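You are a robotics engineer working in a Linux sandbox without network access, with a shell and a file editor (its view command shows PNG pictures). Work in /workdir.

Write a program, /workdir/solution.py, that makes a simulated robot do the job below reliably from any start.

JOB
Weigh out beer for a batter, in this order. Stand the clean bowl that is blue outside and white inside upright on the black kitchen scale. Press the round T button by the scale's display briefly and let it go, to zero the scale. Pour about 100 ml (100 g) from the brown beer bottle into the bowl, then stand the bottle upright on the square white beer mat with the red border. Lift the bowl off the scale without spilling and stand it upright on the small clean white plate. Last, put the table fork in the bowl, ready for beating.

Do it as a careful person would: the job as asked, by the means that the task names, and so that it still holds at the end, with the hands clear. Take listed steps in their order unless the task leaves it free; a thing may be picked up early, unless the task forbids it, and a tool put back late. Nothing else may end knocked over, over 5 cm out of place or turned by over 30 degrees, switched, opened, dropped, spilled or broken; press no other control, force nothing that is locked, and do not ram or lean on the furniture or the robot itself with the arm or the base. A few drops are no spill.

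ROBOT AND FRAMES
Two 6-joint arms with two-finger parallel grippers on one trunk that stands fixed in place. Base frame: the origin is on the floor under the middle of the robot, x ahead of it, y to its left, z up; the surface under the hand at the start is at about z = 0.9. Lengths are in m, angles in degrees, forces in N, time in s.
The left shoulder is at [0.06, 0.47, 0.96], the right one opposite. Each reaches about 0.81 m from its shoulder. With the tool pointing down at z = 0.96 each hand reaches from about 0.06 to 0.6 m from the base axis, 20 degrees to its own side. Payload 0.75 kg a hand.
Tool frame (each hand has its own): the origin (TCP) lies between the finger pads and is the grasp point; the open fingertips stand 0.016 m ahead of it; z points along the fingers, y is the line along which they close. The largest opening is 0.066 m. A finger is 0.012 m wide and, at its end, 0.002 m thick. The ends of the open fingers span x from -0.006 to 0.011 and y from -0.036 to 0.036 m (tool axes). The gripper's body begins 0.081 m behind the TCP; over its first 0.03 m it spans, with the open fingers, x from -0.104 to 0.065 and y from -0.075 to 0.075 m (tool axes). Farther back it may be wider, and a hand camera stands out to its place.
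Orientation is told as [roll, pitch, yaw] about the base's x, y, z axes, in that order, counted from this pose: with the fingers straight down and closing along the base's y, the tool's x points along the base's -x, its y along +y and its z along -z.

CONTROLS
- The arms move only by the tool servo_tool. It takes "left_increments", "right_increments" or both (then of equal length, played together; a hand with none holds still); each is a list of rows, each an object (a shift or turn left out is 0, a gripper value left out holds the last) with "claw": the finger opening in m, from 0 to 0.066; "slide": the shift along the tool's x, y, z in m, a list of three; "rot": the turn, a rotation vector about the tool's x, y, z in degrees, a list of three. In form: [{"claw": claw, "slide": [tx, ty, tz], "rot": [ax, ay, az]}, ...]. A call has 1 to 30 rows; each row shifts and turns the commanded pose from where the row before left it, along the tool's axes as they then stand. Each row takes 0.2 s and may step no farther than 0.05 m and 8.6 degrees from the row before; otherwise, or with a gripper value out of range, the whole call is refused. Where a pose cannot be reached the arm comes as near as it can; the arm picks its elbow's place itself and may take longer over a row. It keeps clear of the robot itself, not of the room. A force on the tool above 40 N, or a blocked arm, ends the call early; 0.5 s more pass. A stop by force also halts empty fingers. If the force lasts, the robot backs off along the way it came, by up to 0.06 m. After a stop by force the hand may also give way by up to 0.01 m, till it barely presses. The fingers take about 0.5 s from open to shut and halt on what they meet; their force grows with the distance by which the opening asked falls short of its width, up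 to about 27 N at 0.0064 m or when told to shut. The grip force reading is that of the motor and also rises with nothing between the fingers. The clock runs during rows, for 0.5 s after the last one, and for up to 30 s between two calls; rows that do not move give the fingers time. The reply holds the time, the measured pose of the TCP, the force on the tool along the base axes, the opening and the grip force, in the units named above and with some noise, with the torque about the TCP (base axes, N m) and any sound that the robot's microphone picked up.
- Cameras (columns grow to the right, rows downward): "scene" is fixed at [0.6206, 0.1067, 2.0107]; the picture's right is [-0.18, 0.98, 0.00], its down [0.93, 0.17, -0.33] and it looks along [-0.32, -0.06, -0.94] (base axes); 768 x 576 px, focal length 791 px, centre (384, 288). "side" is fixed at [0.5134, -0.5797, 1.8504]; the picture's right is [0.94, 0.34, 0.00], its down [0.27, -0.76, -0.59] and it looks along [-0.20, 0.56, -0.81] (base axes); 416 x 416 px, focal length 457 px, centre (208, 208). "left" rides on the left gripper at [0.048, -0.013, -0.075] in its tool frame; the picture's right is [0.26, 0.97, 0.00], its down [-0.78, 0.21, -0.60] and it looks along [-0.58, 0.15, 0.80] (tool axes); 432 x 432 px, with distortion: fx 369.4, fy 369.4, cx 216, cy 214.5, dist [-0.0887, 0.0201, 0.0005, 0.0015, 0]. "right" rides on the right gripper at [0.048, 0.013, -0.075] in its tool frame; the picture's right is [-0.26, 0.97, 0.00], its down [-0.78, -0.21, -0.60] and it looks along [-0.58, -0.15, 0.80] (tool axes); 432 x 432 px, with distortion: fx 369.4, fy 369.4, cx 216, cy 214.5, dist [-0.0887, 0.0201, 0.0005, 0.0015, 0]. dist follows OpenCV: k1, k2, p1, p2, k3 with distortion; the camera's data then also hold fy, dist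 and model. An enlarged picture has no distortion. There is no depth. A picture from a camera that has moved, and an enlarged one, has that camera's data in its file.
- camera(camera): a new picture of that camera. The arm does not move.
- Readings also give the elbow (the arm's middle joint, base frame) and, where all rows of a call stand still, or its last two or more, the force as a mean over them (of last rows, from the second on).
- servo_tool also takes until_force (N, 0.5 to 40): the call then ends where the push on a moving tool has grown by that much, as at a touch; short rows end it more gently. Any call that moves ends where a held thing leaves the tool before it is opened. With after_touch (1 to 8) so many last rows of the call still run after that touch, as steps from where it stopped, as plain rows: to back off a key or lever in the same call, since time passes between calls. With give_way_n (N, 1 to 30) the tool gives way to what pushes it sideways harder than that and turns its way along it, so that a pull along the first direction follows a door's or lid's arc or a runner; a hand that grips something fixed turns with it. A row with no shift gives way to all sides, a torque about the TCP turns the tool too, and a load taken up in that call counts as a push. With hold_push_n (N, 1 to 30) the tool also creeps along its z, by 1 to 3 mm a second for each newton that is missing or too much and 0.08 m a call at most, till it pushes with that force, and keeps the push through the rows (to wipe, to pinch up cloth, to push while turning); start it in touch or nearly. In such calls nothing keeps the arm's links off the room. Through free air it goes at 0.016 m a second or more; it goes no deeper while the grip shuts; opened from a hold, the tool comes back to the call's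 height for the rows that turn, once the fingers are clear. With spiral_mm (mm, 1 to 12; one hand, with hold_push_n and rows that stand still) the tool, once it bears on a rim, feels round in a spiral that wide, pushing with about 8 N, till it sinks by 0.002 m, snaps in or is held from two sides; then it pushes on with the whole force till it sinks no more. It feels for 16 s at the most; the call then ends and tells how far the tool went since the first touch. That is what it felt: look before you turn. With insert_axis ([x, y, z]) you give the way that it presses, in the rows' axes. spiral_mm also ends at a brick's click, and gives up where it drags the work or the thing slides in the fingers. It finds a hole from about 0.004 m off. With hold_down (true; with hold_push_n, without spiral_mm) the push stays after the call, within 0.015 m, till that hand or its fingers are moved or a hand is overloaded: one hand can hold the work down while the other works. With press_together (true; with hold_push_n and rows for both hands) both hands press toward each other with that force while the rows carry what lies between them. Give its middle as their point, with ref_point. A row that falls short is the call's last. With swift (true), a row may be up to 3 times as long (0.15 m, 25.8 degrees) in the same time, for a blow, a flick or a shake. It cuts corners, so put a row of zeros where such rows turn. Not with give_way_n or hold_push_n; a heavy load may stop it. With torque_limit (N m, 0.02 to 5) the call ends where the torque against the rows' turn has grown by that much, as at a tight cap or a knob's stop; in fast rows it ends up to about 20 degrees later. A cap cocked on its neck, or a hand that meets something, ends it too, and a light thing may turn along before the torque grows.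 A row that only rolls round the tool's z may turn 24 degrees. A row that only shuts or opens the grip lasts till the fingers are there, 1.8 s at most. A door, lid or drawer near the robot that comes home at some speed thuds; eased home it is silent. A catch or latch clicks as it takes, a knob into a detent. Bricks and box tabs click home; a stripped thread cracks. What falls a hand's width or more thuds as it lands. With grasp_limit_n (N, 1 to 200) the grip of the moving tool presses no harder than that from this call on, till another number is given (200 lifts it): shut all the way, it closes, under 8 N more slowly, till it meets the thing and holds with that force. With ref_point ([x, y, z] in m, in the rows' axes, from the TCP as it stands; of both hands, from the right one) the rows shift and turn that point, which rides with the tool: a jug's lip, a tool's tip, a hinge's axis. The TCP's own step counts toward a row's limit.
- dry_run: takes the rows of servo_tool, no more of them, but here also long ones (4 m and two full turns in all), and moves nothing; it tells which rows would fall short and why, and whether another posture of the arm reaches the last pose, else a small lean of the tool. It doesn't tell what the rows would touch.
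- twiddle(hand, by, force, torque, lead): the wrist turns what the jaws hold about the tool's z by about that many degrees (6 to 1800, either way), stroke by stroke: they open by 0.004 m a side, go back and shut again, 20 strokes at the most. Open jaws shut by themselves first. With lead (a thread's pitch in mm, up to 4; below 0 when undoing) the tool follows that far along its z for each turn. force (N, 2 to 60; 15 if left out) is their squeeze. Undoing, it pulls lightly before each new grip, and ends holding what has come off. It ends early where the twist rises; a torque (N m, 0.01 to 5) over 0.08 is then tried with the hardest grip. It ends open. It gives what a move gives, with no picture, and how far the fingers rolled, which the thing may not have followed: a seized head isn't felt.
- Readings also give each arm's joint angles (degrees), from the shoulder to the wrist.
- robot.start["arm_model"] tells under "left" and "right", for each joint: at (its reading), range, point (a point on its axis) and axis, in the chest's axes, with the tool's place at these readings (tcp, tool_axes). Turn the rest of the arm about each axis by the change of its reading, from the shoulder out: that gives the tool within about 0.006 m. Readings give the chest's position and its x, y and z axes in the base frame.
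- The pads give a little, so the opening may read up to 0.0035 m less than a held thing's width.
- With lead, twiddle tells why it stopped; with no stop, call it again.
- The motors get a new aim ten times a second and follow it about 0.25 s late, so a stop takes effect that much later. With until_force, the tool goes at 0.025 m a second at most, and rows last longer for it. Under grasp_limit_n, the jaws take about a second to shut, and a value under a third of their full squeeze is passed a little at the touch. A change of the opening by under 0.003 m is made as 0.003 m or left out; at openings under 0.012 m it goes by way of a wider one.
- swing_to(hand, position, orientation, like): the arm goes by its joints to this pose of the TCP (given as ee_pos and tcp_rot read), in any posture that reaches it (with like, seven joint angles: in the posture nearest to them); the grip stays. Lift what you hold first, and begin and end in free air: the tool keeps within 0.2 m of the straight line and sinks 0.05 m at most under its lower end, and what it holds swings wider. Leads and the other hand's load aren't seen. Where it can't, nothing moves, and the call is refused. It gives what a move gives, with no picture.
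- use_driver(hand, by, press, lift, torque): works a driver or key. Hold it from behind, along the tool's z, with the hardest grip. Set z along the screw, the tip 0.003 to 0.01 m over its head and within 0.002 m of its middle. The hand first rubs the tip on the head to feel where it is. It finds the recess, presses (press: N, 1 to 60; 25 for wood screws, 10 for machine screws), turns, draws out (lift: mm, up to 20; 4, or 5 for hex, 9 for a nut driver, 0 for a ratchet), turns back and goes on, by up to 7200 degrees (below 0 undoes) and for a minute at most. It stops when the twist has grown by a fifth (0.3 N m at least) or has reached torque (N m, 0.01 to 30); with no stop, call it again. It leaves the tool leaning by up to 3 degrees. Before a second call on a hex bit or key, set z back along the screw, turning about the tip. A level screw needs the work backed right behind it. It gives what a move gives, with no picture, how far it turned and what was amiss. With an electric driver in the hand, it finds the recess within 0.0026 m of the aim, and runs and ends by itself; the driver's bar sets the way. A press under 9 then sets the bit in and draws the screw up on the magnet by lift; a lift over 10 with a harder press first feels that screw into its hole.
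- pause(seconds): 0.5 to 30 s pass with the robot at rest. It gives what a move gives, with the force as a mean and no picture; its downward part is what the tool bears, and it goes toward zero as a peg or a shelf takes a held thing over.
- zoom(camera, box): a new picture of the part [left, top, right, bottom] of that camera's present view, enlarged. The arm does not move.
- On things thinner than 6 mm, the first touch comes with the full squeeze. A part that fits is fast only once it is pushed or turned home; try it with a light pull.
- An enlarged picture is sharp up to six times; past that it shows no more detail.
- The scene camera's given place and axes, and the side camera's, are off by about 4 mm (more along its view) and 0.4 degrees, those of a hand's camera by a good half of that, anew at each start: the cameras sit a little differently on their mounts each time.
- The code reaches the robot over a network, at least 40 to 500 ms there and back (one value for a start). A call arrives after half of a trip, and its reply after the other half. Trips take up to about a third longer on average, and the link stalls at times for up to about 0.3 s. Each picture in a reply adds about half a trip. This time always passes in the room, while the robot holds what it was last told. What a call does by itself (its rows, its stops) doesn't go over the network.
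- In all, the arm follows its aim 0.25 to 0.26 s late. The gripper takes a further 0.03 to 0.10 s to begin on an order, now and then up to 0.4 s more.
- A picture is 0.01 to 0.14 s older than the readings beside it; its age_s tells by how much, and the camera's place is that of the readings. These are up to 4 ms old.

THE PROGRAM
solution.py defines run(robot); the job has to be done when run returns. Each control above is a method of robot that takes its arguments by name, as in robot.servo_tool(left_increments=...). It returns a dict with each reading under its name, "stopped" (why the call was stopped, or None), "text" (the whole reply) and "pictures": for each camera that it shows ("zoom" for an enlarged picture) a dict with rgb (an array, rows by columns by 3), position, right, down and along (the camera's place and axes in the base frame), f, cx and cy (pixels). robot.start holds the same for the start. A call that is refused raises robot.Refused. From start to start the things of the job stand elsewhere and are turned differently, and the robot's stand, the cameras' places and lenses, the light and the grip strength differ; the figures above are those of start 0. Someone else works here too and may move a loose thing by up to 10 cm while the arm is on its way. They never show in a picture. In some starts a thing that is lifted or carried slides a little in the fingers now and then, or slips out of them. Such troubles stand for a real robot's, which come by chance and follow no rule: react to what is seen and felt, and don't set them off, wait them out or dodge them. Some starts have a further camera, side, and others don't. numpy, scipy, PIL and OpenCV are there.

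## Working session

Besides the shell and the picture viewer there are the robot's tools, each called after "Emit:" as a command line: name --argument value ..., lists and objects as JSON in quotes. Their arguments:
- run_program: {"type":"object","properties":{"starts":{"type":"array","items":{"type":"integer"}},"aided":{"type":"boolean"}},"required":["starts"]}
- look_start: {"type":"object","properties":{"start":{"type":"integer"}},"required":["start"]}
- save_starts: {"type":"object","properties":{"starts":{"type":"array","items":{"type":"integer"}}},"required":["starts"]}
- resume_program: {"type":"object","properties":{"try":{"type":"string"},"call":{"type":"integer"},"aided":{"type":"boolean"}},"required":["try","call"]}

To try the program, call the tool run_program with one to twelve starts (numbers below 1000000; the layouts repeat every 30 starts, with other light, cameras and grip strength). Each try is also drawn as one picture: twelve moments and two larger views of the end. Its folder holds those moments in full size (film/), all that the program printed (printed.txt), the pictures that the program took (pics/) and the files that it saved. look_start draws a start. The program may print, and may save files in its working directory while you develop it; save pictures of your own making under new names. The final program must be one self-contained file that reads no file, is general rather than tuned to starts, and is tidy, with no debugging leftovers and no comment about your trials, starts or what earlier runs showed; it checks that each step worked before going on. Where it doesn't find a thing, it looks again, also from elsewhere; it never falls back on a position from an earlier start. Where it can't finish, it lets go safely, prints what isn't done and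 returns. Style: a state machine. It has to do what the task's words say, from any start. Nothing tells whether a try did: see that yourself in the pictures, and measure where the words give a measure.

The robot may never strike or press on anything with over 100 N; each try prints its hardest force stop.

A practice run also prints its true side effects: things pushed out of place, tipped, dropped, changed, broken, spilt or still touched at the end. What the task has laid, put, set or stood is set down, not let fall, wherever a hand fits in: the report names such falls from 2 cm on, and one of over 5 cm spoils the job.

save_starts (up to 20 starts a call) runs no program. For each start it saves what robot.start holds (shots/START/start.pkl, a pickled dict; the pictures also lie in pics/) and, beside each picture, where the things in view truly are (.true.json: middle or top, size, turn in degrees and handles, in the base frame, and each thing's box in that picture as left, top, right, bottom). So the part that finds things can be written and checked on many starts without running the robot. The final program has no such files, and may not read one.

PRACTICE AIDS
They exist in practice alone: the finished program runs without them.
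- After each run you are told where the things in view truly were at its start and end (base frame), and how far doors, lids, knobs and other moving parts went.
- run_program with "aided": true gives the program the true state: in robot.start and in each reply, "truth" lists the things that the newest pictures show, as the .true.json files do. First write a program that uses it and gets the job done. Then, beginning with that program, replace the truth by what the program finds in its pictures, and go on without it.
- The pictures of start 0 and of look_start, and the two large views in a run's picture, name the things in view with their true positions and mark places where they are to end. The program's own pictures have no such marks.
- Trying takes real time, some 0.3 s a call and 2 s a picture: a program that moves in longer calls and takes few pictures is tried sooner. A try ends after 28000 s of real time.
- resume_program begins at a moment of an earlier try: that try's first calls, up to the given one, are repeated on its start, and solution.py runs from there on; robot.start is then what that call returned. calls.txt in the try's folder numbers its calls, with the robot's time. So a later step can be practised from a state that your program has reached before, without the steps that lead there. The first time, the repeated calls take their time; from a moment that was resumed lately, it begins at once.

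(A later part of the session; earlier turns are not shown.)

```bash
cd /workdir && ls -la . src dev && wc -l src/*.py && cat src/p1_base.py src/p2_arm.py
```

```text
.:
total 56
drwxr-xr-x  9 agent agent  4096 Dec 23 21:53 .
drwxr-xr-x 22 root  root   4096 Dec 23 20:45 ..
drwxr-xr-x  2 agent agent  4096 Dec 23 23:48 dev
drwxr-xr-x  2 agent agent  4096 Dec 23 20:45 pics
drwxr-xr-x  9 agent agent  4096 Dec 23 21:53 runs
drwxr-xr-x 42 agent agent  4096 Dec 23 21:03 shots
-rw-r--r--  1 agent agent 16420 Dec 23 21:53 solution.py
drwxr-xr-x  2 agent agent  4096 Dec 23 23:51 src
drwxr-xr-x  3 agent agent  4096 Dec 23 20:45 start0
drwxr-xr-x  2 agent agent  4096 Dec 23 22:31 view

dev:
total 2496
drwxr-xr-x 2 agent agent    4096 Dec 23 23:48 .
drwxr-xr-x 9 agent agent    4096 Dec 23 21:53 ..
-rw-r--r-- 1 agent agent  280377 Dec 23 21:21 cal.pkl
-rw-r--r-- 1 agent agent 2121217 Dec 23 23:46 disp.pkl
-rw-r--r-- 1 agent agent    1938 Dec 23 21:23 e_bowl.py
-rw-r--r-- 1 agent agent    1591 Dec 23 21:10 e_cal.py
-rw-r--r-- 1 agent agent    3388 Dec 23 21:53 e_pour.py
-rw-r--r-- 1 agent agent    2036 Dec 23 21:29 exp2.py
-rw-r--r-- 1 agent agent    3873 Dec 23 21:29 explib.py
-rw-r--r-- 1 agent agent    3651 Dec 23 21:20 fit0.py
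-rw-r--r-- 1 agent agent    1005 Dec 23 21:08 geo.py
-rw-r--r-- 1 agent agent    1411 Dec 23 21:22 kin.py
-rw-r--r-- 1 agent agent     876 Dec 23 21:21 kin0.py
-rw-r--r-- 1 agent agent    1445 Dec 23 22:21 lib.py
-rw-r--r-- 1 agent agent     377 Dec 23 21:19 logs.py
-rw-r--r-- 1 agent agent    1152 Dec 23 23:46 mkglyph.py
-rw-r--r-- 1 agent agent     356 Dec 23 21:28 pics.py
-rw-r--r-- 1 agent agent    1126 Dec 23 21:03 sheet.py
-rw-r--r-- 1 agent agent    1592 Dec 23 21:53 shim.py
-rw-r--r-- 1 agent agent     746 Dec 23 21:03 t1.py
-rw-r--r-- 1 agent agent    1645 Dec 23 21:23 t10.py
-rw-r--r-- 1 agent agent     873 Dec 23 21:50 t11.py
-rw-r--r-- 1 agent agent    1271 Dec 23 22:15 t12.py
-rw-r--r-- 1 agent agent    1042 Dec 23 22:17 t13.py
-rw-r--r-- 1 agent agent     622 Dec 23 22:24 t14.py
-rw-r--r-- 1 agent agent    1627 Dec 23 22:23 t15.py
-rw-r--r-- 1 agent agent    1639 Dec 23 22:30 t16.py
-rw-r--r-- 1 agent agent    1108 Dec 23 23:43 t17.py
-rw-r--r-- 1 agent agent     915 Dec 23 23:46 t18.py
-rw-r--r-- 1 agent agent     737 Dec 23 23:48 t19.py
-rw-r--r-- 1 agent agent     489 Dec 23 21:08 t2.py
-rw-r--r-- 1 agent agent     640 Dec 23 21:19 t3.py
-rw-r--r-- 1 agent agent    1477 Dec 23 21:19 t4.py
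-rw-r--r-- 1 agent agent     589 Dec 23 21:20 t5.py
-rw-r--r-- 1 agent agent    1691 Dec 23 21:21 t6.py
-rw-r--r-- 1 agent agent    1515 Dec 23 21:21 t7.py
-rw-r--r-- 1 agent agent    1102 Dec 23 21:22 t8.py
-rw-r--r-- 1 agent agent     664 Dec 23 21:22 t9.py
-rw-r--r-- 1 agent agent     808 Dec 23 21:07 tile.py

src:
total 108
drwxr-xr-x 2 agent agent  4096 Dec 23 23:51 .
drwxr-xr-x 9 agent agent  4096 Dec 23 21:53 ..
-rw-r--r-- 1 agent agent  6886 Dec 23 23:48 p1_base.py
-rw-r--r-- 1 agent agent  7169 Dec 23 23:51 p2_arm.py
-rw-r--r-- 1 agent agent  9050 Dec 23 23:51 p3_things.py
-rw-r--r-- 1 agent agent 15287 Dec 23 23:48 p4_world.py
-rw-r--r-- 1 agent agent  3243 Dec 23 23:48 p5_display.py
-rw-r--r-- 1 agent agent  5297 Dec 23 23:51 p6_eyes.py
-rw-r--r-- 1 agent agent 14389 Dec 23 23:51 p7_plan.py
-rw-r--r-- 1 agent agent  6510 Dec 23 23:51 p8_moves.py
-rw-r--r-- 1 agent agent 16959 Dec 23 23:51 p9_job.py
  190 src/p1_base.py
  166 src/p2_arm.py
  204 src/p3_things.py
  293 src/p4_world.py
   45 src/p5_display.py
  100 src/p6_eyes.py
  237 src/p7_plan.py
  135 src/p8_moves.py
  367 src/p9_job.py
 1737 total
"""Weigh out beer for a batter: bowl on the scale, tare, pour, bottle on the mat, bowl on the plate, fork in."""
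import copy

import cv2
import numpy as np
from scipy.ndimage import map_coordinates
from scipy.spatial.transform import Rotation

# ---------------------------------------------------------------- geometry

DEG = np.pi / 180
UP = np.array([0.0, 0.0, 1.0])
TOOL_DOWN = np.diag([-1.0, 1.0, -1.0])


def rot_axis(angle, axis):
    """Rotation matrices about a coordinate axis, for any array of angles."""
    angle = np.asarray(angle, float)
    i, j = (axis + 1) % 3, (axis + 2) % 3
    out = np.zeros(angle.shape + (3, 3))
    out[..., axis, axis] = 1
    out[..., i, i] = out[..., j, j] = np.cos(angle)
    out[..., j, i] = np.sin(angle)
    out[..., i, j] = -np.sin(angle)
    return out


def rot_x(angle):
    return rot_axis(angle, 0)


def rot_y(angle):
    return rot_axis(angle, 1)


def rot_z(angle):
    return rot_axis(angle, 2)


def rot_exp(vector):
    return Rotation.from_rotvec(np.reshape(vector, (-1, 3))).as_matrix().reshape(np.shape(vector) + (3,))


def rot_log(matrix):
    return Rotation.from_matrix(np.reshape(matrix, (-1, 3, 3))).as_rotvec().reshape(np.shape(matrix)[:-1])


def turned(matrix, vector):
    return (matrix @ np.asarray(vector, float)[..., None])[..., 0]


def placed(pose, points):
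    """Points given in a pose's own axes, for any array of poses."""
    return points @ np.swapaxes(pose[0], -1, -2) + pose[1][..., None, :]


def compose(first, second):
    return first[0] @ second[0], first[1] + turned(first[0], second[1])


def invert(pose):
    back = np.swapaxes(pose[0], -1, -2)
    return back, -turned(back, pose[1])


def heading(angle):
    angle = np.asarray(angle, float)
    return np.stack([np.cos(angle), np.sin(angle), np.zeros_like(angle)], -1)


def bearing(vector):
    return np.arctan2(vector[..., 1], vector[..., 0])


def wrap(angle):
    return (angle + np.pi) % (2 * np.pi) - np.pi


def norm(vector):
    return np.linalg.norm(vector, axis=-1)


def unit(vector):
    vector = np.asarray(vector, float)
    return vector / (norm(vector)[..., None] + 1e-12)


def at_height(point, z):
    return np.array([point[0], point[1], z])


def grid(*axes):
    return np.stack(np.meshgrid(*axes, indexing="ij"), -1).reshape(-1, len(axes))


def between(start, end, share, pivot=np.zeros(3)):
    """Poses on the straight way between two poses; the pivot (tool axes) keeps to the straight line."""
    share = np.asarray(share, float)[:, None]
    rot = start[0] @ rot_exp(share * rot_log(start[0].T @ end[0]))
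    first, last = start[1] + start[0] @ pivot, end[1] + end[0] @ pivot
    return rot, first + (last - first) * share - rot @ pivot


def smooth(t):
    t = np.clip(t, 0, 1)
    return t * t * (3 - 2 * t)


def eased(count):
    return smooth(np.arange(1, count + 1) / count)


# ---------------------------------------------------------------- arm kinematics

UPPER_ARM = np.array([0.06, 0.0, 0.3])
FOREARM = 0.3
WRIST_TO_TCP = 0.2
JOINT_LOW = np.array([-175, -104, 2, -175, -105, -175]) * DEG
JOINT_HIGH = np.array([175, 70, 178, 175, 126, 175]) * DEG
REAL_JOINTS = [0, 1, 3, 4, 5, 6]
OPEN = 0.066
FINGERTIP = np.array([0.0025, 0.0, 0.016])
FINGER_BALLS, HAND_BALLS = 8, 21


def chain(shoulder, q):
    """Tool axes, TCP, elbow and wrist for any array of joint angles."""
    waist = rot_z(q[..., 0])
    elbow = shoulder + waist @ rot_y(q[..., 1]) @ UPPER_ARM
    fore = waist @ rot_y(q[..., 1] + q[..., 2])
    wrist = elbow + fore[..., 2] * FOREARM
    rot = fore @ rot_z(q[..., 3]) @ rot_y(q[..., 4]) @ rot_z(q[..., 5])
    return rot, wrist + rot[..., 2] * WRIST_TO_TCP, elbow, wrist


def solve_joints(shoulder, rot, pos, bend):
    """Elbow-up joint angles for any array of poses, NaN where out of reach; bend is the sign of the wrist's pitch."""
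    reach = pos - rot[..., 2] * WRIST_TO_TCP - shoulder
    span, upper = norm(reach), norm(UPPER_ARM)
    waist = np.arctan2(reach[..., 1], reach[..., 0])
    lean = np.arctan2(norm(reach[..., :2]), reach[..., 2])
    with np.errstate(invalid="ignore"):
        lift = lean - np.arccos((upper ** 2 + span ** 2 - FOREARM ** 2) / (2 * upper * span))
        fore = lean + np.arccos((FOREARM ** 2 + span ** 2 - upper ** 2) / (2 * FOREARM * span))
    lift = lift - np.arctan2(UPPER_ARM[0], UPPER_ARM[2])
    rest = np.swapaxes(rot_z(waist) @ rot_y(fore), -1, -2) @ rot
    return np.stack([waist, lift, fore - lift,
                     np.arctan2(bend * rest[..., 1, 2], bend * rest[..., 0, 2]),
                     bend * np.arccos(np.clip(rest[..., 2, 2], -1, 1)),
                     np.arctan2(bend * rest[..., 2, 1], -bend * rest[..., 2, 0])], -1)


def hand_balls(opening):
    """The hand as balls in tool axes (x, y, z, radius), the fingers first."""
    fingers = [(x, side * (opening / 2 + out), z, radius) for side in (-1, 1) for x, out, z, radius in (
        (0.002, 0.001, 0.009, 0.007), (0.0, 0.003, -0.008, 0.009), (-0.002, 0.006, -0.027, 0.013),
        (-0.004, 0.009, -0.052, 0.02))]
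    rail = [(x, y, -0.097, 0.022) for x in (-0.018, 0.018) for y in (-0.058, -0.02, 0.02, 0.058)]
    return np.array(fingers + rail + [(0.046, 0, -0.088, 0.028), (-0.045, 0, -0.115, 0.028), (-0.082, 0, -0.103, 0.03),
                                      (0, 0, -0.135, 0.042), (0, 0, -0.17, 0.04)])


def arm_balls(shoulder, q, opening):
    """Centres and radii of the balls that make up hand, forearm and upper arm, for any array of joint angles."""
    rot, pos, elbow, wrist = chain(shoulder, q)
    hand, share = hand_balls(opening), np.linspace(0, 1, 6)[:, None]
    fore = wrist[..., None, :] + share * (elbow - wrist)[..., None, :]
    upper = elbow[..., None, :] + share[1:] * (shoulder - elbow)[..., None, :]
    return (np.concatenate([placed((rot, pos), hand[:, :3]), fore, upper], -2),
            np.r_[hand[:, 3], 0.042, 0.036, 0.04, 0.036, 0.036, 0.05, 0.05, 0.045, 0.045, 0.06, 0.075])


def finger_corners(opening, side):
    """Corners of a block round one finger, in tool axes."""
    return np.array([(x, side * (opening / 2 + y), z) for z, xs, ys in (
        (0.018, (-0.008, 0.013), (-0.002, 0.005)), (-0.045, (-0.034, 0.016), (-0.002, 0.024))) for x in xs for y in ys])


def strain(q):
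    """Cost of a path of postures (last two axes: step, joint); infinite if the arm cannot follow it."""
    with np.errstate(invalid="ignore"):
        margin = np.minimum(q - JOINT_LOW, JOINT_HIGH - q).min((-1, -2)) / DEG
        bent = np.abs(q[..., 4]).min(-1) / DEG
        elbow = q[..., 2].min(-1) / DEG
        jump = np.abs(np.diff(q, axis=-2)).max((-1, -2), initial=0) / DEG
        cost = (np.maximum(25 - margin, 0) / 12) ** 2 + (np.maximum(32 - bent, 0) / 10) ** 2 \
            + (np.maximum(60 - elbow, 0) / 16) ** 2
        return np.where((margin > 5) & (bent > 6) & (elbow > 27) & (jump < 60), cost, np.inf)


# ---------------------------------------------------------------- arm control

class Trouble(Exception):
    """A step did not go as planned."""


class Arm:
    """One arm, moved along true joint paths.

    The motors' readings differ from the true angles by offsets that the world model estimates, and the soft joints
    rest beside their command by a trim that is learnt from the readings.
    """

    def __init__(self, link, world, name):
        self.link, self.world, self.name = link, world, name
        model = link.robot.start["arm_model"][name]
        self.shoulder = np.add(model["point"][1], link.readings["chest position"])
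        self.side = np.sign(self.shoulder[1])
        mirror = np.sign(model["axis"][0][2])
        self.signs = np.array([mirror, 1, 1, mirror, 1, mirror])
        self.aim = self.read_joints()
        self.trim = np.zeros(6)
        self.lost_aim = True

    def reading(self, key):
        return self.link.readings[f"{self.name}_{key}"]

    def read_pose(self):
        rot = Rotation.from_euler("xyz", self.reading("tcp_rot"), degrees=True).as_matrix() @ TOOL_DOWN
        return rot, np.array(self.reading("ee_pos"), float)

    def read_joints(self):
        """The joint readings, refined with the finer reading of the tool's pose."""
        q = np.array(self.reading("joint angles"), float)[REAL_JOINTS] * self.signs * DEG
        rot, pos = self.read_pose()
        rots, places = self.forward(q + np.vstack([np.zeros(6), np.eye(6) * 1e-5]))
        miss = np.hstack([pos - places, 0.3 * rot_log(rot @ np.swapaxes(rots, 1, 2))])
        slope = (miss[0] - miss[1:]).T / 1e-5
        return q + np.linalg.solve(slope.T @ slope + 0.002 * np.eye(6), slope.T @ miss[0])

    def forward(self, q):
        return chain(self.shoulder, q)[:2]

    def inverse(self, rot, pos, bend=None):
        return solve_joints(self.shoulder, rot, pos, np.sign(self.wanted()[4]) if bend is None else bend)

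    def offsets(self):
        return self.world.value(self.name + " joints")

    def joints(self):
        return self.read_joints() + self.offsets()

    def pose(self):
        return self.forward(self.joints())

    def wanted(self):
        return self.aim - self.trim + self.offsets()

    def goal(self):
        return self.forward(self.wanted())

    def width(self):
        return self.reading("width")

    def sag(self):
        """How far the tool hangs below its command."""
        return self.forward(self.aim)[1][2] - self.read_pose()[1][2]

    def rows(self, aims):
        rot, pos = self.forward(np.vstack([self.aim, aims]))
        back = np.swapaxes(rot[:-1], 1, 2)
        slides, turns = turned(back, np.diff(pos, axis=0)), rot_log(back @ rot[1:]) / DEG
        return [{"slide": s.tolist(), "rot": t.tolist()} for s, t in zip(slides, turns)]

    def command(self, aims, claw=None, **options):
        """Play commanded joint angles, one row each. Returns why the arm did not get to the end, or None."""
        if not np.isfinite(aims).all():
            raise Trouble(f"the {self.name} arm cannot reach there")
        for first in range(0, len(aims), 30):
            part = aims[first:first + 30]
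            rows = self.rows(part)
            if claw is not None:
                rows[0]["claw"] = float(claw)
            reply = self.link.call("servo_tool", **{self.name + "_increments": rows}, **options)
            self.aim = part[-1]
            why = reply["stopped"] or next((reply[key] for key in reply if "out of reach" in key), None)
            if why:
                self.aim, self.lost_aim = self.read_joints() + self.trim, True
                return why
        return None

    def follow(self, path, trim=None, **options):
        """Follow true joint angles; with trim, change over to that trim on the way."""
        trim = self.trim if trim is None else trim
        trims = self.trim + eased(len(path))[:, None] * (trim - self.trim)
        self.trim = trim
        return self.command(path - self.offsets() + trims, **options)

    def line(self, rot, pos, pace=0.04, turn=7.0, pivot=np.zeros(3), least=1):
        """Joint path of a straight move that starts and ends softly; pace and turn are the most for one row."""
        start = self.goal()
        angle = norm(rot_log(start[0].T @ rot))
        count = 1.5 * max((norm(pos - start[1]) + angle * norm(pivot)) / pace, angle / DEG / turn)
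        return self.inverse(*between(start, (rot, pos), eased(max(int(np.ceil(count)), least)), pivot))

    def move(self, rot, pos, pace=0.04, turn=7.0, pivot=np.zeros(3), least=1, **options):
        return self.follow(self.line(rot, pos, pace, turn, pivot, least), **options)

    def shift(self, step, **options):
        rot, pos = self.goal()
        return self.move(rot, pos + step, **options)

    def settle(self, tolerance=0.002, tries=3, weights=np.eye(3)):
        """Trim the command until the tool rests where it is wanted; weights says which directions count."""
        for attempt in range(tries):
            miss = self.wanted() - self.joints()
            (rot, pos), (goal_rot, goal_pos) = self.pose(), self.goal()
            if norm(weights @ (goal_pos - pos)) < tolerance and norm(rot_log(goal_rot @ rot.T)) < 6 * tolerance:
                return
            miss = np.clip(miss * (1.0 if attempt == 0 else 0.8), -5 * DEG, 5 * DEG)
            count = 1 + int(norm(goal_pos - pos) / 0.008)
            self.follow(np.tile(self.wanted(), (count + 1, 1)), self.trim + miss)

    def relax(self):
        """Command the posture in which the arm is, so that it does not jump when it lets go."""
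        self.trim = np.zeros(6)
        return self.command(self.aim + eased(3)[:, None] * (self.read_joints() - self.aim))

    def grip(self, opening, rows=1, **options):
        return self.command(np.tile(self.aim, (rows, 1)), claw=opening, **options)

    def swing(self, q):
        """Go by the joints to these true angles, with an empty hand."""
        aim = q - self.offsets()
        rot, pos = self.forward(aim)
        angles = Rotation.from_matrix(rot @ TOOL_DOWN).as_euler("xyz", degrees=True)
        reply = self.link.call("swing_to", hand=self.name, position=pos.tolist(), orientation=angles.tolist(),
                               like=np.insert(aim * self.signs / DEG, 2, 0.0).tolist())
        self.aim, self.trim, self.lost_aim = aim, np.zeros(6), False
        if reply["stopped"] or np.abs(self.read_joints() - aim).max() > 25 * DEG:
            self.aim, self.lost_aim = self.read_joints(), True
            raise Trouble(f"the {self.name} arm did not get where it was sent")


class Link:
    """The robot with its newest readings."""

    def __init__(self, robot):
        self.robot = robot
        self.readings = robot.start
        self.heard = ""

    def call(self, control, **arguments):
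        reply = getattr(self.robot, control)(**arguments)
        if "left_ee_pos" in reply:
            self.readings = reply
            self.heard += reply.get("heard", "")
        return reply

    def wait(self, seconds):
        self.call("pause", seconds=seconds)

    def now(self):
        return self.readings["time_s"]
```

```bash
cd /workdir && cat src/p3_things.py src/p4_world.py
```

```text
# ---------------------------------------------------------------- the things and how they look

COUNTER = 0.9
RED, GREEN, BLUE = np.eye(3, dtype=np.float32)


def ring(radius, height, count, first=0.0, last=2 * np.pi):
    """Edge points of a level circle, each with its tangent and the way to its bright, inner side."""
    out = heading(first + (last - first) * (np.arange(count) + 0.5) / count)
    return np.stack([radius * out + height * UP, np.cross(UP, out), -out], 1)


def frame(centre, half, count, part, inward=1):
    """Edge points on the middle part of the sides of a level rectangle, bright inside or outside."""
    return np.array([(centre + (out + share * np.cross(UP, out)) * (*half, 0), np.cross(UP, out), -inward * out)
                     for out in heading(np.arange(4) * np.pi / 2) for share in np.linspace(-part, part, count)])


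class Thing:
    """A thing of the job. Its own origin lies under its middle."""

    channel = RED
    full_contrast = 0.25
    yaws = np.zeros(1)
    is_tall = False
    has_edges = True
    stands_on_things = False
    floor, seat, seat_radius, seat_margin = 0.0, np.zeros(3), 0.0, 0.0
    least_score = 0.7
    least_share = 0.55

    def __init__(self):
        self.holder = None
        self.grip_pose = None
        self.last_stand = None

    def posts(self):
        """Upright cylinders (x, y, radius, top) that hold the thing, in its own axes."""
        return [(0, 0, self.radius, self.height)]

    def edges(self, eye):
        """Edges seen from an eye that is given in the thing's own axes."""
        raise NotImplementedError

    def contrasts(self):
        """Pairs of a bright and a dark point by which the thing is searched for."""
        points, _, bright = np.moveaxis(self.edges(UP), 1, 0)
        return np.stack([points + 0.003 * bright, points - 0.003 * bright], 1)

    def tints(self, red, green, blue):
        """How well each pixel's colour suits the bright and the dark points of those pairs."""
        return np.ones_like(red), np.ones_like(red)

    def candidates(self, places, eye):
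        """The poses (x, y, yaw) to try at these places."""
        return np.c_[np.repeat(places, len(self.yaws), 0), np.tile(self.yaws, len(places))]


class Plate(Thing):
    name, radius, height = "plate", 0.0997, 0.0203
    floor, seat, seat_radius, seat_margin = 0.006, 0.006 * UP, 0.07, 0.02

    def edges(self, eye):
        return ring(self.radius, self.height, 72)


class Bowl(Thing):
    name, radius, height = "bowl", 0.0734, 0.0685
    is_tall = stands_on_things = True
    profile = np.array([(0.0, 0.034), (0.015, 0.048), (0.04, 0.066), (0.0685, 0.076)])
    balls = np.vstack([np.c_[ring(0.052, 0.04, 8)[:, 0], np.full(8, 0.028)], (0, 0, 0.03, 0.04)])
    wall_lean, opening, held_width = 15 * DEG, OPEN, (0.003, 0.022)

    def edges(self, eye):
        return ring(self.radius, self.height, 72)

    def grasp(self, side, flip, pitch):
        """The tool's pose, from the bowl's foot, for a pinch across the rim on that side."""
        wall = rot_z(side) @ rot_y(self.wall_lean)
        return (wall @ rot_z(flip * np.pi / 2) @ TOOL_DOWN @ rot_y(pitch),
                0.0725 * heading(side) + self.height * UP - 0.012 * wall[..., 2])


class Mat(Thing):
    name, radius, height, channel, full_contrast = "mat", 0.06, 0.002, GREEN, 0.15
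    floor, seat, seat_radius, seat_margin = 0.002, 0.002 * UP, 0.05, 0.016
    yaws = np.arange(0, 90, 7.5) * DEG

    def edges(self, eye):
        return np.vstack([frame(self.height * UP, (half, half), 7, 0.72, inward)
                          for half, inward in ((0.047, 1), (0.0415, -1), (0.0362, 1))])

    def contrasts(self):
        return np.stack([frame(self.height * UP, (half, half), 7, 0.75)[:, 0] for half in (0.031, 0.039)], 1)

    def tints(self, red, green, blue):
        return np.ones_like(red), np.interp(red / np.maximum(green, blue), (1.08, 1.25), (0, 1))


class Scale(Thing):
    name, radius, height, channel, full_contrast = "scale", 0.125, 0.018, GREEN, 0.45
    yaws = np.arange(-48, 49, 8) * DEG
    display, display_half = np.array([-0.086, 0.0, 0.0185]), np.array([0.012, 0.03])
    button = np.array([-0.086, -0.055, 0.021])
    floor, seat, seat_radius, seat_margin = 0.018, np.array([0.018, 0.0, 0.018]), 0.085, 0.018

    def posts(self):
        return [(x, y, 0.06, self.height) for x in (-0.06, 0.0, 0.06) for y in (-0.035, 0.035)]

    def edges(self, eye):
        return frame(self.display, self.display_half, 12, 0.85)

    def contrasts(self):
        lit = frame(self.display, self.display_half - 0.003, 6, 0.8)[:, 0]
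        return np.vstack([np.stack([lit, frame(self.display, self.display_half + gap, 6, 0.8)[:, 0]], 1)
                          for gap in (0.0035, 0.009)])

    def tints(self, red, green, blue):
        return np.interp(green, (0.35, 0.55), (0, 1)) * np.interp(green / red, (0.95, 0.99), (0, 1)), np.ones_like(red)


class Bottle(Thing):
    name, radius, height = "bottle", 0.0295, 0.207
    is_tall = stands_on_things = True
    channel, full_contrast, least_share, least_score = BLUE, 0.5, 0.4, 0.6
    profile = np.array([(0.0, 0.0295), (0.108, 0.0295), (0.118, 0.0283), (0.128, 0.0245), (0.138, 0.02),
                        (0.155, 0.0176), (0.183, 0.014), (0.207, 0.013)])
    collar = (0.1545, 0.187)
    balls = np.array([(0, 0, height, radius) for height, radius in (
        (0.022, 0.034), (0.06, 0.032), (0.1, 0.032), (0.14, 0.022), (0.17, 0.018), (0.196, 0.016))])
    opening, held_width = OPEN, (0.05, 0.063)

    def posts(self):
        return [(0, 0, self.radius, 0.13), (0, 0, 0.018, self.height)]

    def grasp(self, side, pitch):
        """The tool's pose, from the bottle's foot, for a grip round the body that points that way."""
        return rot_z(side) @ rot_y(pitch - np.pi / 2) @ TOOL_DOWN, 0.09 * UP + 0 * heading(side)

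    def radius_at(self, height):
        return np.interp(height, *self.profile.T)

    def edges(self, eye):
        facing, rise = bearing(eye), np.arctan2(eye[2] - 0.12, norm(eye[:2]))
        parts = [ring(self.radius_at(self.collar[0]), self.collar[0], 14, facing - 1.1, facing + 1.1)]
        parts[0][:, 2] = UP + 0.5 * parts[0][:, 2]
        if rise < 60 * DEG:
            parts.append(ring(self.radius_at(self.collar[1]), self.collar[1], 8, facing - 0.9, facing + 0.9))
            parts[1][:, 2] = -UP
        if rise < 35 * DEG:
            heights = np.r_[np.linspace(0.03, 0.152, 28), np.linspace(0.186, 0.2, 3)]
            radii = self.radius_at(heights)
            slopes = (self.radius_at(heights + 0.002) - self.radius_at(heights - 0.002)) / 0.004
            grazing = (radii + slopes * (eye[2] - heights)) / norm(eye[:2])
            for side in (-1, 1):
                out = heading(facing + side * np.arccos(np.clip(grazing, -1, 1)))
                outline = np.stack([radii[:, None] * out + heights[:, None] * UP, UP + slopes[:, None] * out, out], 1)
                parts.append(outline[np.abs(grazing) < 0.8])
        return np.vstack(parts)

    def contrasts(self):
        label = ring(0.0163, 0.166, 9, -1.5, 1.5)[:, 0]
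        glass = (ring(radius, height, 9, -1.5, 1.5)[:, 0] for radius, height in (
            (0.022, 0.133), (0.0275, 0.12), (0.005, 0.202)))
        return np.vstack([np.stack([label, dark], 1) for dark in glass])

    def tints(self, red, green, blue):
        return np.interp(green / red, (0.98, 1.06), (0, 1)), np.interp(red / green, (0.95, 1.1), (0.3, 1))

    def candidates(self, places, eye):
        return np.c_[places, bearing(eye[:2] - places)]


class Fork(Thing):
    """Its x runs toward the tines."""

    name, radius, height = "fork", 0.1, 0.014
    has_edges = False
    yaws = np.arange(0, 360, 4) * DEG
    least_score = 0.4
    # Along the fork: place, half width and height, in millimetres.
    profile = np.array([(-102, 0, 2), (-100, 4.5, 2), (-96, 7.5, 2), (-88, 9, 2.5), (-75, 8.5, 4), (-60, 7.3, 6.3),
                        (-40, 5.8, 9.3), (-20, 4.5, 11.5), (0, 3.3, 11.8), (10, 3, 10.8), (20, 3.8, 8.5), (25, 6.5, 7),
                        (30, 10.5, 5.3), (35, 12.5, 4), (45, 13.2, 2.5), (60, 12.5, 3), (80, 10.3, 7.5),
                        (101, 7.5, 13.5)]) / 1000
    balls = np.array([(x, 0, 0.008, 0.013) for x in np.linspace(-0.093, 0.093, 7)])
    tips = np.array([0.101, 0.0, 0.0125])
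    opening, held_width = 0.032, (0.0012, 0.016)

    def posts(self):
        return []

    def grasp(self, flip, pitch):
        """The tool's pose, in the fork's axes, for a pinch across the neck with the fingertips just off the counter."""
        rot = rot_y(pitch) @ rot_z((1 - flip) * np.pi / 2) @ TOOL_DOWN
        lift = 0.0025 + 0.007 * np.abs(np.sin(pitch))
        return rot, lift * UP + (0.003, 0, 0) - rot @ FINGERTIP

    def lying_in_bowl(self, way):
        """Its pose, from the bowl's foot, with the tines low on the far wall and the handle on the rim."""
        rot = rot_z(way) @ rot_y(26 * DEG)
        return rot, 0.042 * heading(way) + 0.02 * UP - rot @ self.tips


# ---------------------------------------------------------------- seeing

class View:
    """One picture, with the arms' readings at that moment. Its pose is kept up to date by the world model."""

    def __init__(self, camera, picture, arms):
        self.camera = camera
        self.rgb = cv2.GaussianBlur(picture["rgb"].astype(np.float32), (0, 0), 0.7)
        axes = np.array([picture[key] for key in ("right", "down", "along")], float).T
        self.pose = self.given = rot_exp(rot_log(axes)), np.array(picture["position"], float)
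        self.focal = np.array([picture["f"], picture.get("fy", picture["f"])], float)
        self.centre = np.array([picture["cx"], picture["cy"]], float) - 0.5
        self.size = np.array(self.rgb.shape[1::-1])
        self.distortion = picture.get("dist")
        self.note_arms(arms)

    def note_arms(self, arms):
        self.joints = {name: arm.read_joints() for name, arm in arms.items()}
        self.openings = {name: arm.width() for name, arm in arms.items()}

    def pixels(self, local):
        """Pixels of points that are given in the camera's axes."""
        flat = local[..., :2] / np.maximum(local[..., 2:], 1e-3)
        if self.distortion is not None:
            k1, k2, p1, p2, _ = self.distortion
            x, y = np.moveaxis(np.clip(flat, -3, 3), -1, 0)
            square = np.minimum(x * x + y * y, 2)
            gain = 1 + square * (k1 + square * k2)
            flat = np.stack([x * gain + 2 * p1 * x * y + p2 * (square + 2 * x * x),
                             y * gain + p1 * (square + 2 * y * y) + 2 * p2 * x * y], -1)
        return flat * self.focal + self.centre

    def local(self, points):
        return (points - self.pose[1]) @ self.pose[0]

    def project(self, points):
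        return self.pixels(self.local(points))

    def balanced(self):
        """The colours as shares of the picture's white."""
        light = self.rgb.sum(-1)
        return (self.rgb + 1) / np.median(self.rgb[light >= np.percentile(light, 97)] + 1, axis=0)

    def within(self, pixels, margin=2):
        return ((pixels > margin) & (pixels < self.size - 1 - margin)).all(-1)


def sample(image, pixels, order=1):
    return map_coordinates(image, [pixels[..., 1], pixels[..., 0]], order=order, mode="nearest")


def contrast(bright, dark):
    return (bright - dark) / (np.abs(bright) + np.abs(dark) + 30)


def agreement(view, image, free, bright, dark, full_contrast=0.25, tints=None):
    """How well pairs of pixels are bright and dark, from 0 to 1; pairs that cannot be seen count a little."""
    score = np.clip(contrast(sample(image, bright), sample(image, dark)) / full_contrast, 0, 1)
    if tints is not None:
        score = score * sample(tints[0], bright, 0) * sample(tints[1], dark, 0)
    return np.where(view.within(bright) & view.within(dark) & (sample(free, bright, 0) > 0), score, 0.35)


class Outline:
    """The edges of one thing as they are expected in one view."""

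    def __init__(self, world, view, thing, state):
        self.world, self.view, self.thing = world, view, thing
        pose = world.seen_pose(view, thing, state)
        self.points, tangents, bright = np.moveaxis(thing.edges(invert(pose)[1]), 1, 0)
        local = placed(pose, self.points)
        self.at = view.pixels(local)
        along, toward = (view.pixels(placed(pose, self.points + 1e-4 * way)) - self.at for way in (tangents, bright))
        normals = unit(along[:, ::-1] * (1, -1))
        self.normals = normals * np.sign((normals * toward).sum(1, keepdims=True))
        self.noise = np.hypot(0.5, 0.0004 * view.focal[0] / np.maximum(local[:, 2], 0.03))
        self.image, self.free = view.rgb @ thing.channel, world.free_of_cover(view, thing)
        self.visible = view.within(self.at, 4) & (sample(self.free, self.at, 0) > 0)

    def predicted(self, states):
        return self.view.pixels(placed(self.world.seen_pose(self.view, self.thing, states), self.points))

    def score(self, states, reach):
        at, step = self.predicted(states)[:, ::2], (self.normals * self.noise[:, None] * reach)[::2]
        return agreement(self.view, self.image, self.free, at + step, at - step).sum(1)

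    def measure(self, reach):
        """Offsets of the picture's edges along the normals, and which of them are there at all."""
        steps = np.arange(-reach - 2, reach + 2.1, 0.5)
        profile = sample(self.image, self.at[:, None] + (self.normals * self.noise[:, None])[:, None] * steps[:, None])
        rise, steps = profile[:, 6:] - profile[:, :-6], steps[3:-3]
        best = (rise * np.exp(-0.5 * (steps / reach) ** 2))[:, 1:-1].argmax(1) + 1
        rows = np.arange(len(best))
        near = np.abs(np.arange(len(steps)) - best[:, None]) <= 4
        weights = np.maximum(rise - 0.6 * rise[rows, best][:, None], 0) * near + 1e-9
        clear = contrast(profile[rows, best + 6], profile[rows, best]) > 0.07
        return self.noise * (weights * steps).sum(1) / weights.sum(1), clear & self.visible


class World:
    """Joint estimate of the arms' joint offsets, the cameras' mounting errors and the poses of the things.

    Each picture updates it as an iterated Kalman filter, from the edges of the things in view.
    """

    def __init__(self):
        self.arms, self.things, self.blocks = {}, [], {}
        self.mean, self.cov = np.zeros(0), np.zeros((0, 0))
        self.random = np.random.default_rng(0)
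        for hand in ("left", "right"):
            self.reset(hand + " joints", 0, np.array([0.9, 0.6, 0.6, 2.3, 2.3, 2.3]) * DEG)
            self.reset(hand, 0, [0.2 * DEG] * 3 + [0.0017, 0.0017, 0.0033])
        for camera in ("scene", "side"):
            self.reset(camera, 0, [0.35 * DEG] * 3 + [0.004, 0.004, 0.008])

    def reset(self, name, mean, spread):
        if name not in self.blocks:
            self.blocks[name] = np.arange(len(spread)) + len(self.mean)
            self.mean, self.cov = np.pad(self.mean, (0, len(spread))), np.pad(self.cov, (0, len(spread)))
        block = self.blocks[name]
        self.mean[block] = mean
        self.cov[block, :] = self.cov[:, block] = 0
        self.cov[block, block] = np.square(spread)

    def loosen(self, name, spread):
        self.cov[self.blocks[name], self.blocks[name]] += np.square(spread)

    def value(self, name, state=None):
        return (self.mean if state is None else state)[..., self.blocks[name]]

    def doubt(self, thing):
        """How unsure the thing's place on the counter is."""
        block = self.blocks[thing.name][:2]
        return np.sqrt(np.linalg.eigvalsh(self.cov[np.ix_(block, block)])[-1])

    def put(self, thing, place, yaw=0.0, spread=0.005):
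        """From now on the thing stands upright at about this place."""
        thing.holder = None
        turn = 4 * DEG if len(thing.yaws) > 1 else 1e-4
        self.reset(thing.name, [*place, 0, 0, yaw], [spread, spread, 3e-4, 1e-3, 1e-3, turn])
        if thing not in self.things:
            self.things.append(thing)

    def support(self, thing, spot):
        """The height of what a thing would stand on at this spot."""
        return max([COUNTER] + [COUNTER + other.floor for other in self.things
                                if other.floor and thing.stands_on_things
                                and norm(self.place(other, other.seat)[:2] - spot) < other.seat_radius])

    def attach(self, thing, arm, shift):
        """From now on the thing rides with this hand, whose closing has shifted it a little."""
        thing.last_stand = self.place(thing)
        thing.holder, thing.grip_pose = arm, arm.pose()
        self.reset(thing.name, self.value(thing.name) + np.r_[shift, 0, 0, 0], [0.002] * 3 + [1 * DEG] * 2 + [1e-4])

    def load_of(self, arm):
        return next((thing for thing in self.things if thing.holder is arm), None)

    def in_hand(self, thing):
        """A held thing's pose in the tool's axes."""
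        return compose(invert(thing.holder.pose()), self.pose(thing))

    def hand_pose(self, name, joints, state):
        return self.arms[name].forward(joints + self.value(name + " joints", state))

    def pose(self, thing, view=None, state=None):
        values = self.value(thing.name, state)
        pose = rot_x(values[..., 3]) @ rot_y(values[..., 4]) @ rot_z(values[..., 5]), values[..., :3]
        if thing.holder is None:
            return pose
        joints = thing.holder.read_joints() if view is None else view.joints[thing.holder.name]
        return compose(self.hand_pose(thing.holder.name, joints, state), compose(invert(thing.grip_pose), pose))

    def place(self, thing, point=np.zeros(3)):
        rot, pos = self.pose(thing)
        return pos + rot @ point

    def camera_pose(self, view, state=None):
        pose = view.given
        if view.camera in self.arms:
            joints = view.joints[view.camera]
            mount = compose(invert(self.arms[view.camera].forward(joints)), pose)
            pose = compose(self.hand_pose(view.camera, joints, state), mount)
        error = self.value(view.camera, state) + self.value("picture", state)[..., :6]
        return compose(pose, (rot_exp(error[..., :3]), error[..., 3:]))

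    def seen_pose(self, view, thing, state):
        return compose(invert(self.camera_pose(view, state)), self.pose(thing, view, state))

    def admit(self, view):
        """Begin with a new picture, which has a small error of its own in pose and in where its edges lie."""
        turn, shift = (0.12 * DEG, 0.0008) if view.camera in self.arms else (0.02 * DEG, 0.0002)
        self.reset("picture", 0, [turn] * 3 + [shift] * 3 + [0.4])
        view.pose = self.camera_pose(view)

    def free_of_cover(self, view, thing=None):
        """Mask of the pixels where neither the robot nor another tall thing can hide this thing."""
        free = np.ones(view.rgb.shape[:2], np.uint8)

        def block(points):
            local = view.local(points)
            if local[:, 2].min() > 0.003:
                cv2.fillConvexPoly(free, cv2.convexHull(np.round(view.pixels(local)).astype(np.int32)), 0)

        for name, arm in self.arms.items():
            q = view.joints[name] + self.value(name + " joints")
            for side in (-1, 1):
                block(placed(arm.forward(q), finger_corners(view.openings[name], side)))
            if name != view.camera:
                disc = ring(1, 0, 12)[:, 0] @ view.pose[0].T
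                for centre, radius in zip(*arm_balls(arm.shoulder, q, view.openings[name])):
                    block(centre + disc * (radius + 0.006))
        for other in self.things:
            if other.is_tall and other is not thing:
                rings = [ring(radius + 0.003, height, 16)[:, 0] for height, radius in other.profile]
                for lower, upper in zip(rings, rings[1:]):
                    block(placed(self.pose(other, view), np.vstack([lower, upper])))
        return free

    def search(self, view, thing, low, high, height):
        """The best pose (x, y, yaw) of an upright thing within a rectangle, with its score."""
        image, free = view.rgb @ thing.channel, self.free_of_cover(view, thing)
        tints = thing.tints(*np.moveaxis(view.balanced(), -1, 0))
        pairs = self.random.permutation(thing.contrasts())

        def scores(poses, part):
            points = placed((rot_z(poses[:, 2]), np.c_[poses[:, :2], np.full(len(poses), height)]), part.reshape(-1, 3))
            pixels = view.project(points)
            return agreement(view, image, free, pixels[:, ::2], pixels[:, 1::2], thing.full_contrast, tints).sum(1)

        places = grid(*(np.arange(a, b, 0.003) for a, b in zip(low, high)))
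        poses = thing.candidates(places, view.pose[1])
        poses[:, :2] -= turned(rot_z(poses[:, 2]), pairs[:, 0].mean(0))[:, :2] * (len(thing.yaws) > 1)
        total = np.zeros(len(poses))
        for part in np.array_split(pairs, len(pairs) // 4):
            total = total + np.concatenate([scores(some, part) for some in np.array_split(poses, 1 + len(poses) // 50000)])
            keep = np.argsort(-total)[:max(len(total) // 4, 1500)]
            poses, total = poses[keep], total[keep]
        return poses[0], total[0] / len(pairs)

    def rough_state(self, view, things):
        """The state, drawn from the present estimate, whose edges fit the picture best."""
        outlines = [Outline(self, view, thing, self.mean) for thing in things]
        values, vectors = np.linalg.eigh(self.cov)
        root, best = vectors * np.sqrt(np.maximum(values, 0)), self.mean
        for spread, count, reach in ((1.4, 2500, 8), (0.4, 600, 5), (0.15, 300, 3)):
            states = best + spread * self.random.standard_normal((count, len(best))) @ root.T
            states[0] = best
            best = states[sum(outline.score(states, reach) for outline in outlines).argmax()]
        return best

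    def fit(self, view, things, state):
        """One iterated update from a rough state: the new state and covariance, and the share of edges found."""
        for reach in (10, 7, 5, 4, 4):
            view.pose = self.camera_pose(view, state)
            slopes, misses, weights, shares = [], [], [], {}
            for thing in things:
                outline = Outline(self, view, thing, state)
                offsets, found = outline.measure(reach)
                moved = outline.predicted(state + 1e-5 * np.eye(len(state))) - outline.at
                slope = (moved * outline.normals).sum(-1).T / 1e-5
                slope[:, self.blocks["picture"][6]] = 1
                miss = offsets - self.value("picture", state)[6]
                ratio = miss / outline.noise
                slopes.append(slope)
                misses.append(miss)
                weights.append(found * min(1, 30 / max(found.sum(), 1)) / outline.noise ** 2
                               / (1 + (4 * ratio / reach) ** 2) ** 2)
                shares[thing] = (found & (np.abs(ratio) < 2.2)).sum() / max(outline.visible.sum(), 16)
            root = np.sqrt(np.concatenate(weights))
            slope, miss = np.vstack(slopes) * root[:, None], np.concatenate(misses) * root
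            gain = np.linalg.solve(np.eye(len(state)) + self.cov @ slope.T @ slope, self.cov)
            pull = slope.T @ (miss + slope @ (state - self.mean))
            state = self.mean + gain @ pull
        surprise = (state - self.mean) @ (pull - slope.T @ slope @ (state - self.mean))
        return state, (gain + gain.T) / 2, shares, surprise

    def update(self, view, things=None):
        """Learn from a picture. Returns the things that it shows where they are thought to be."""
        self.admit(view)
        things = things or [thing for thing in self.things if thing.holder is None and thing.has_edges]
        things = [thing for thing in things if Outline(self, view, thing, self.mean).visible.sum() >= 8]
        while things:
            state, cov, shares, surprise = self.fit(view, things, self.rough_state(view, things))
            worst = min(things, key=lambda thing: shares[thing] / thing.least_share)
            if shares[worst] >= worst.least_share and surprise < 45:
                self.mean, self.cov = state, cov
                break
            things.remove(worst)
        view.pose = self.camera_pose(view)
        return things
```

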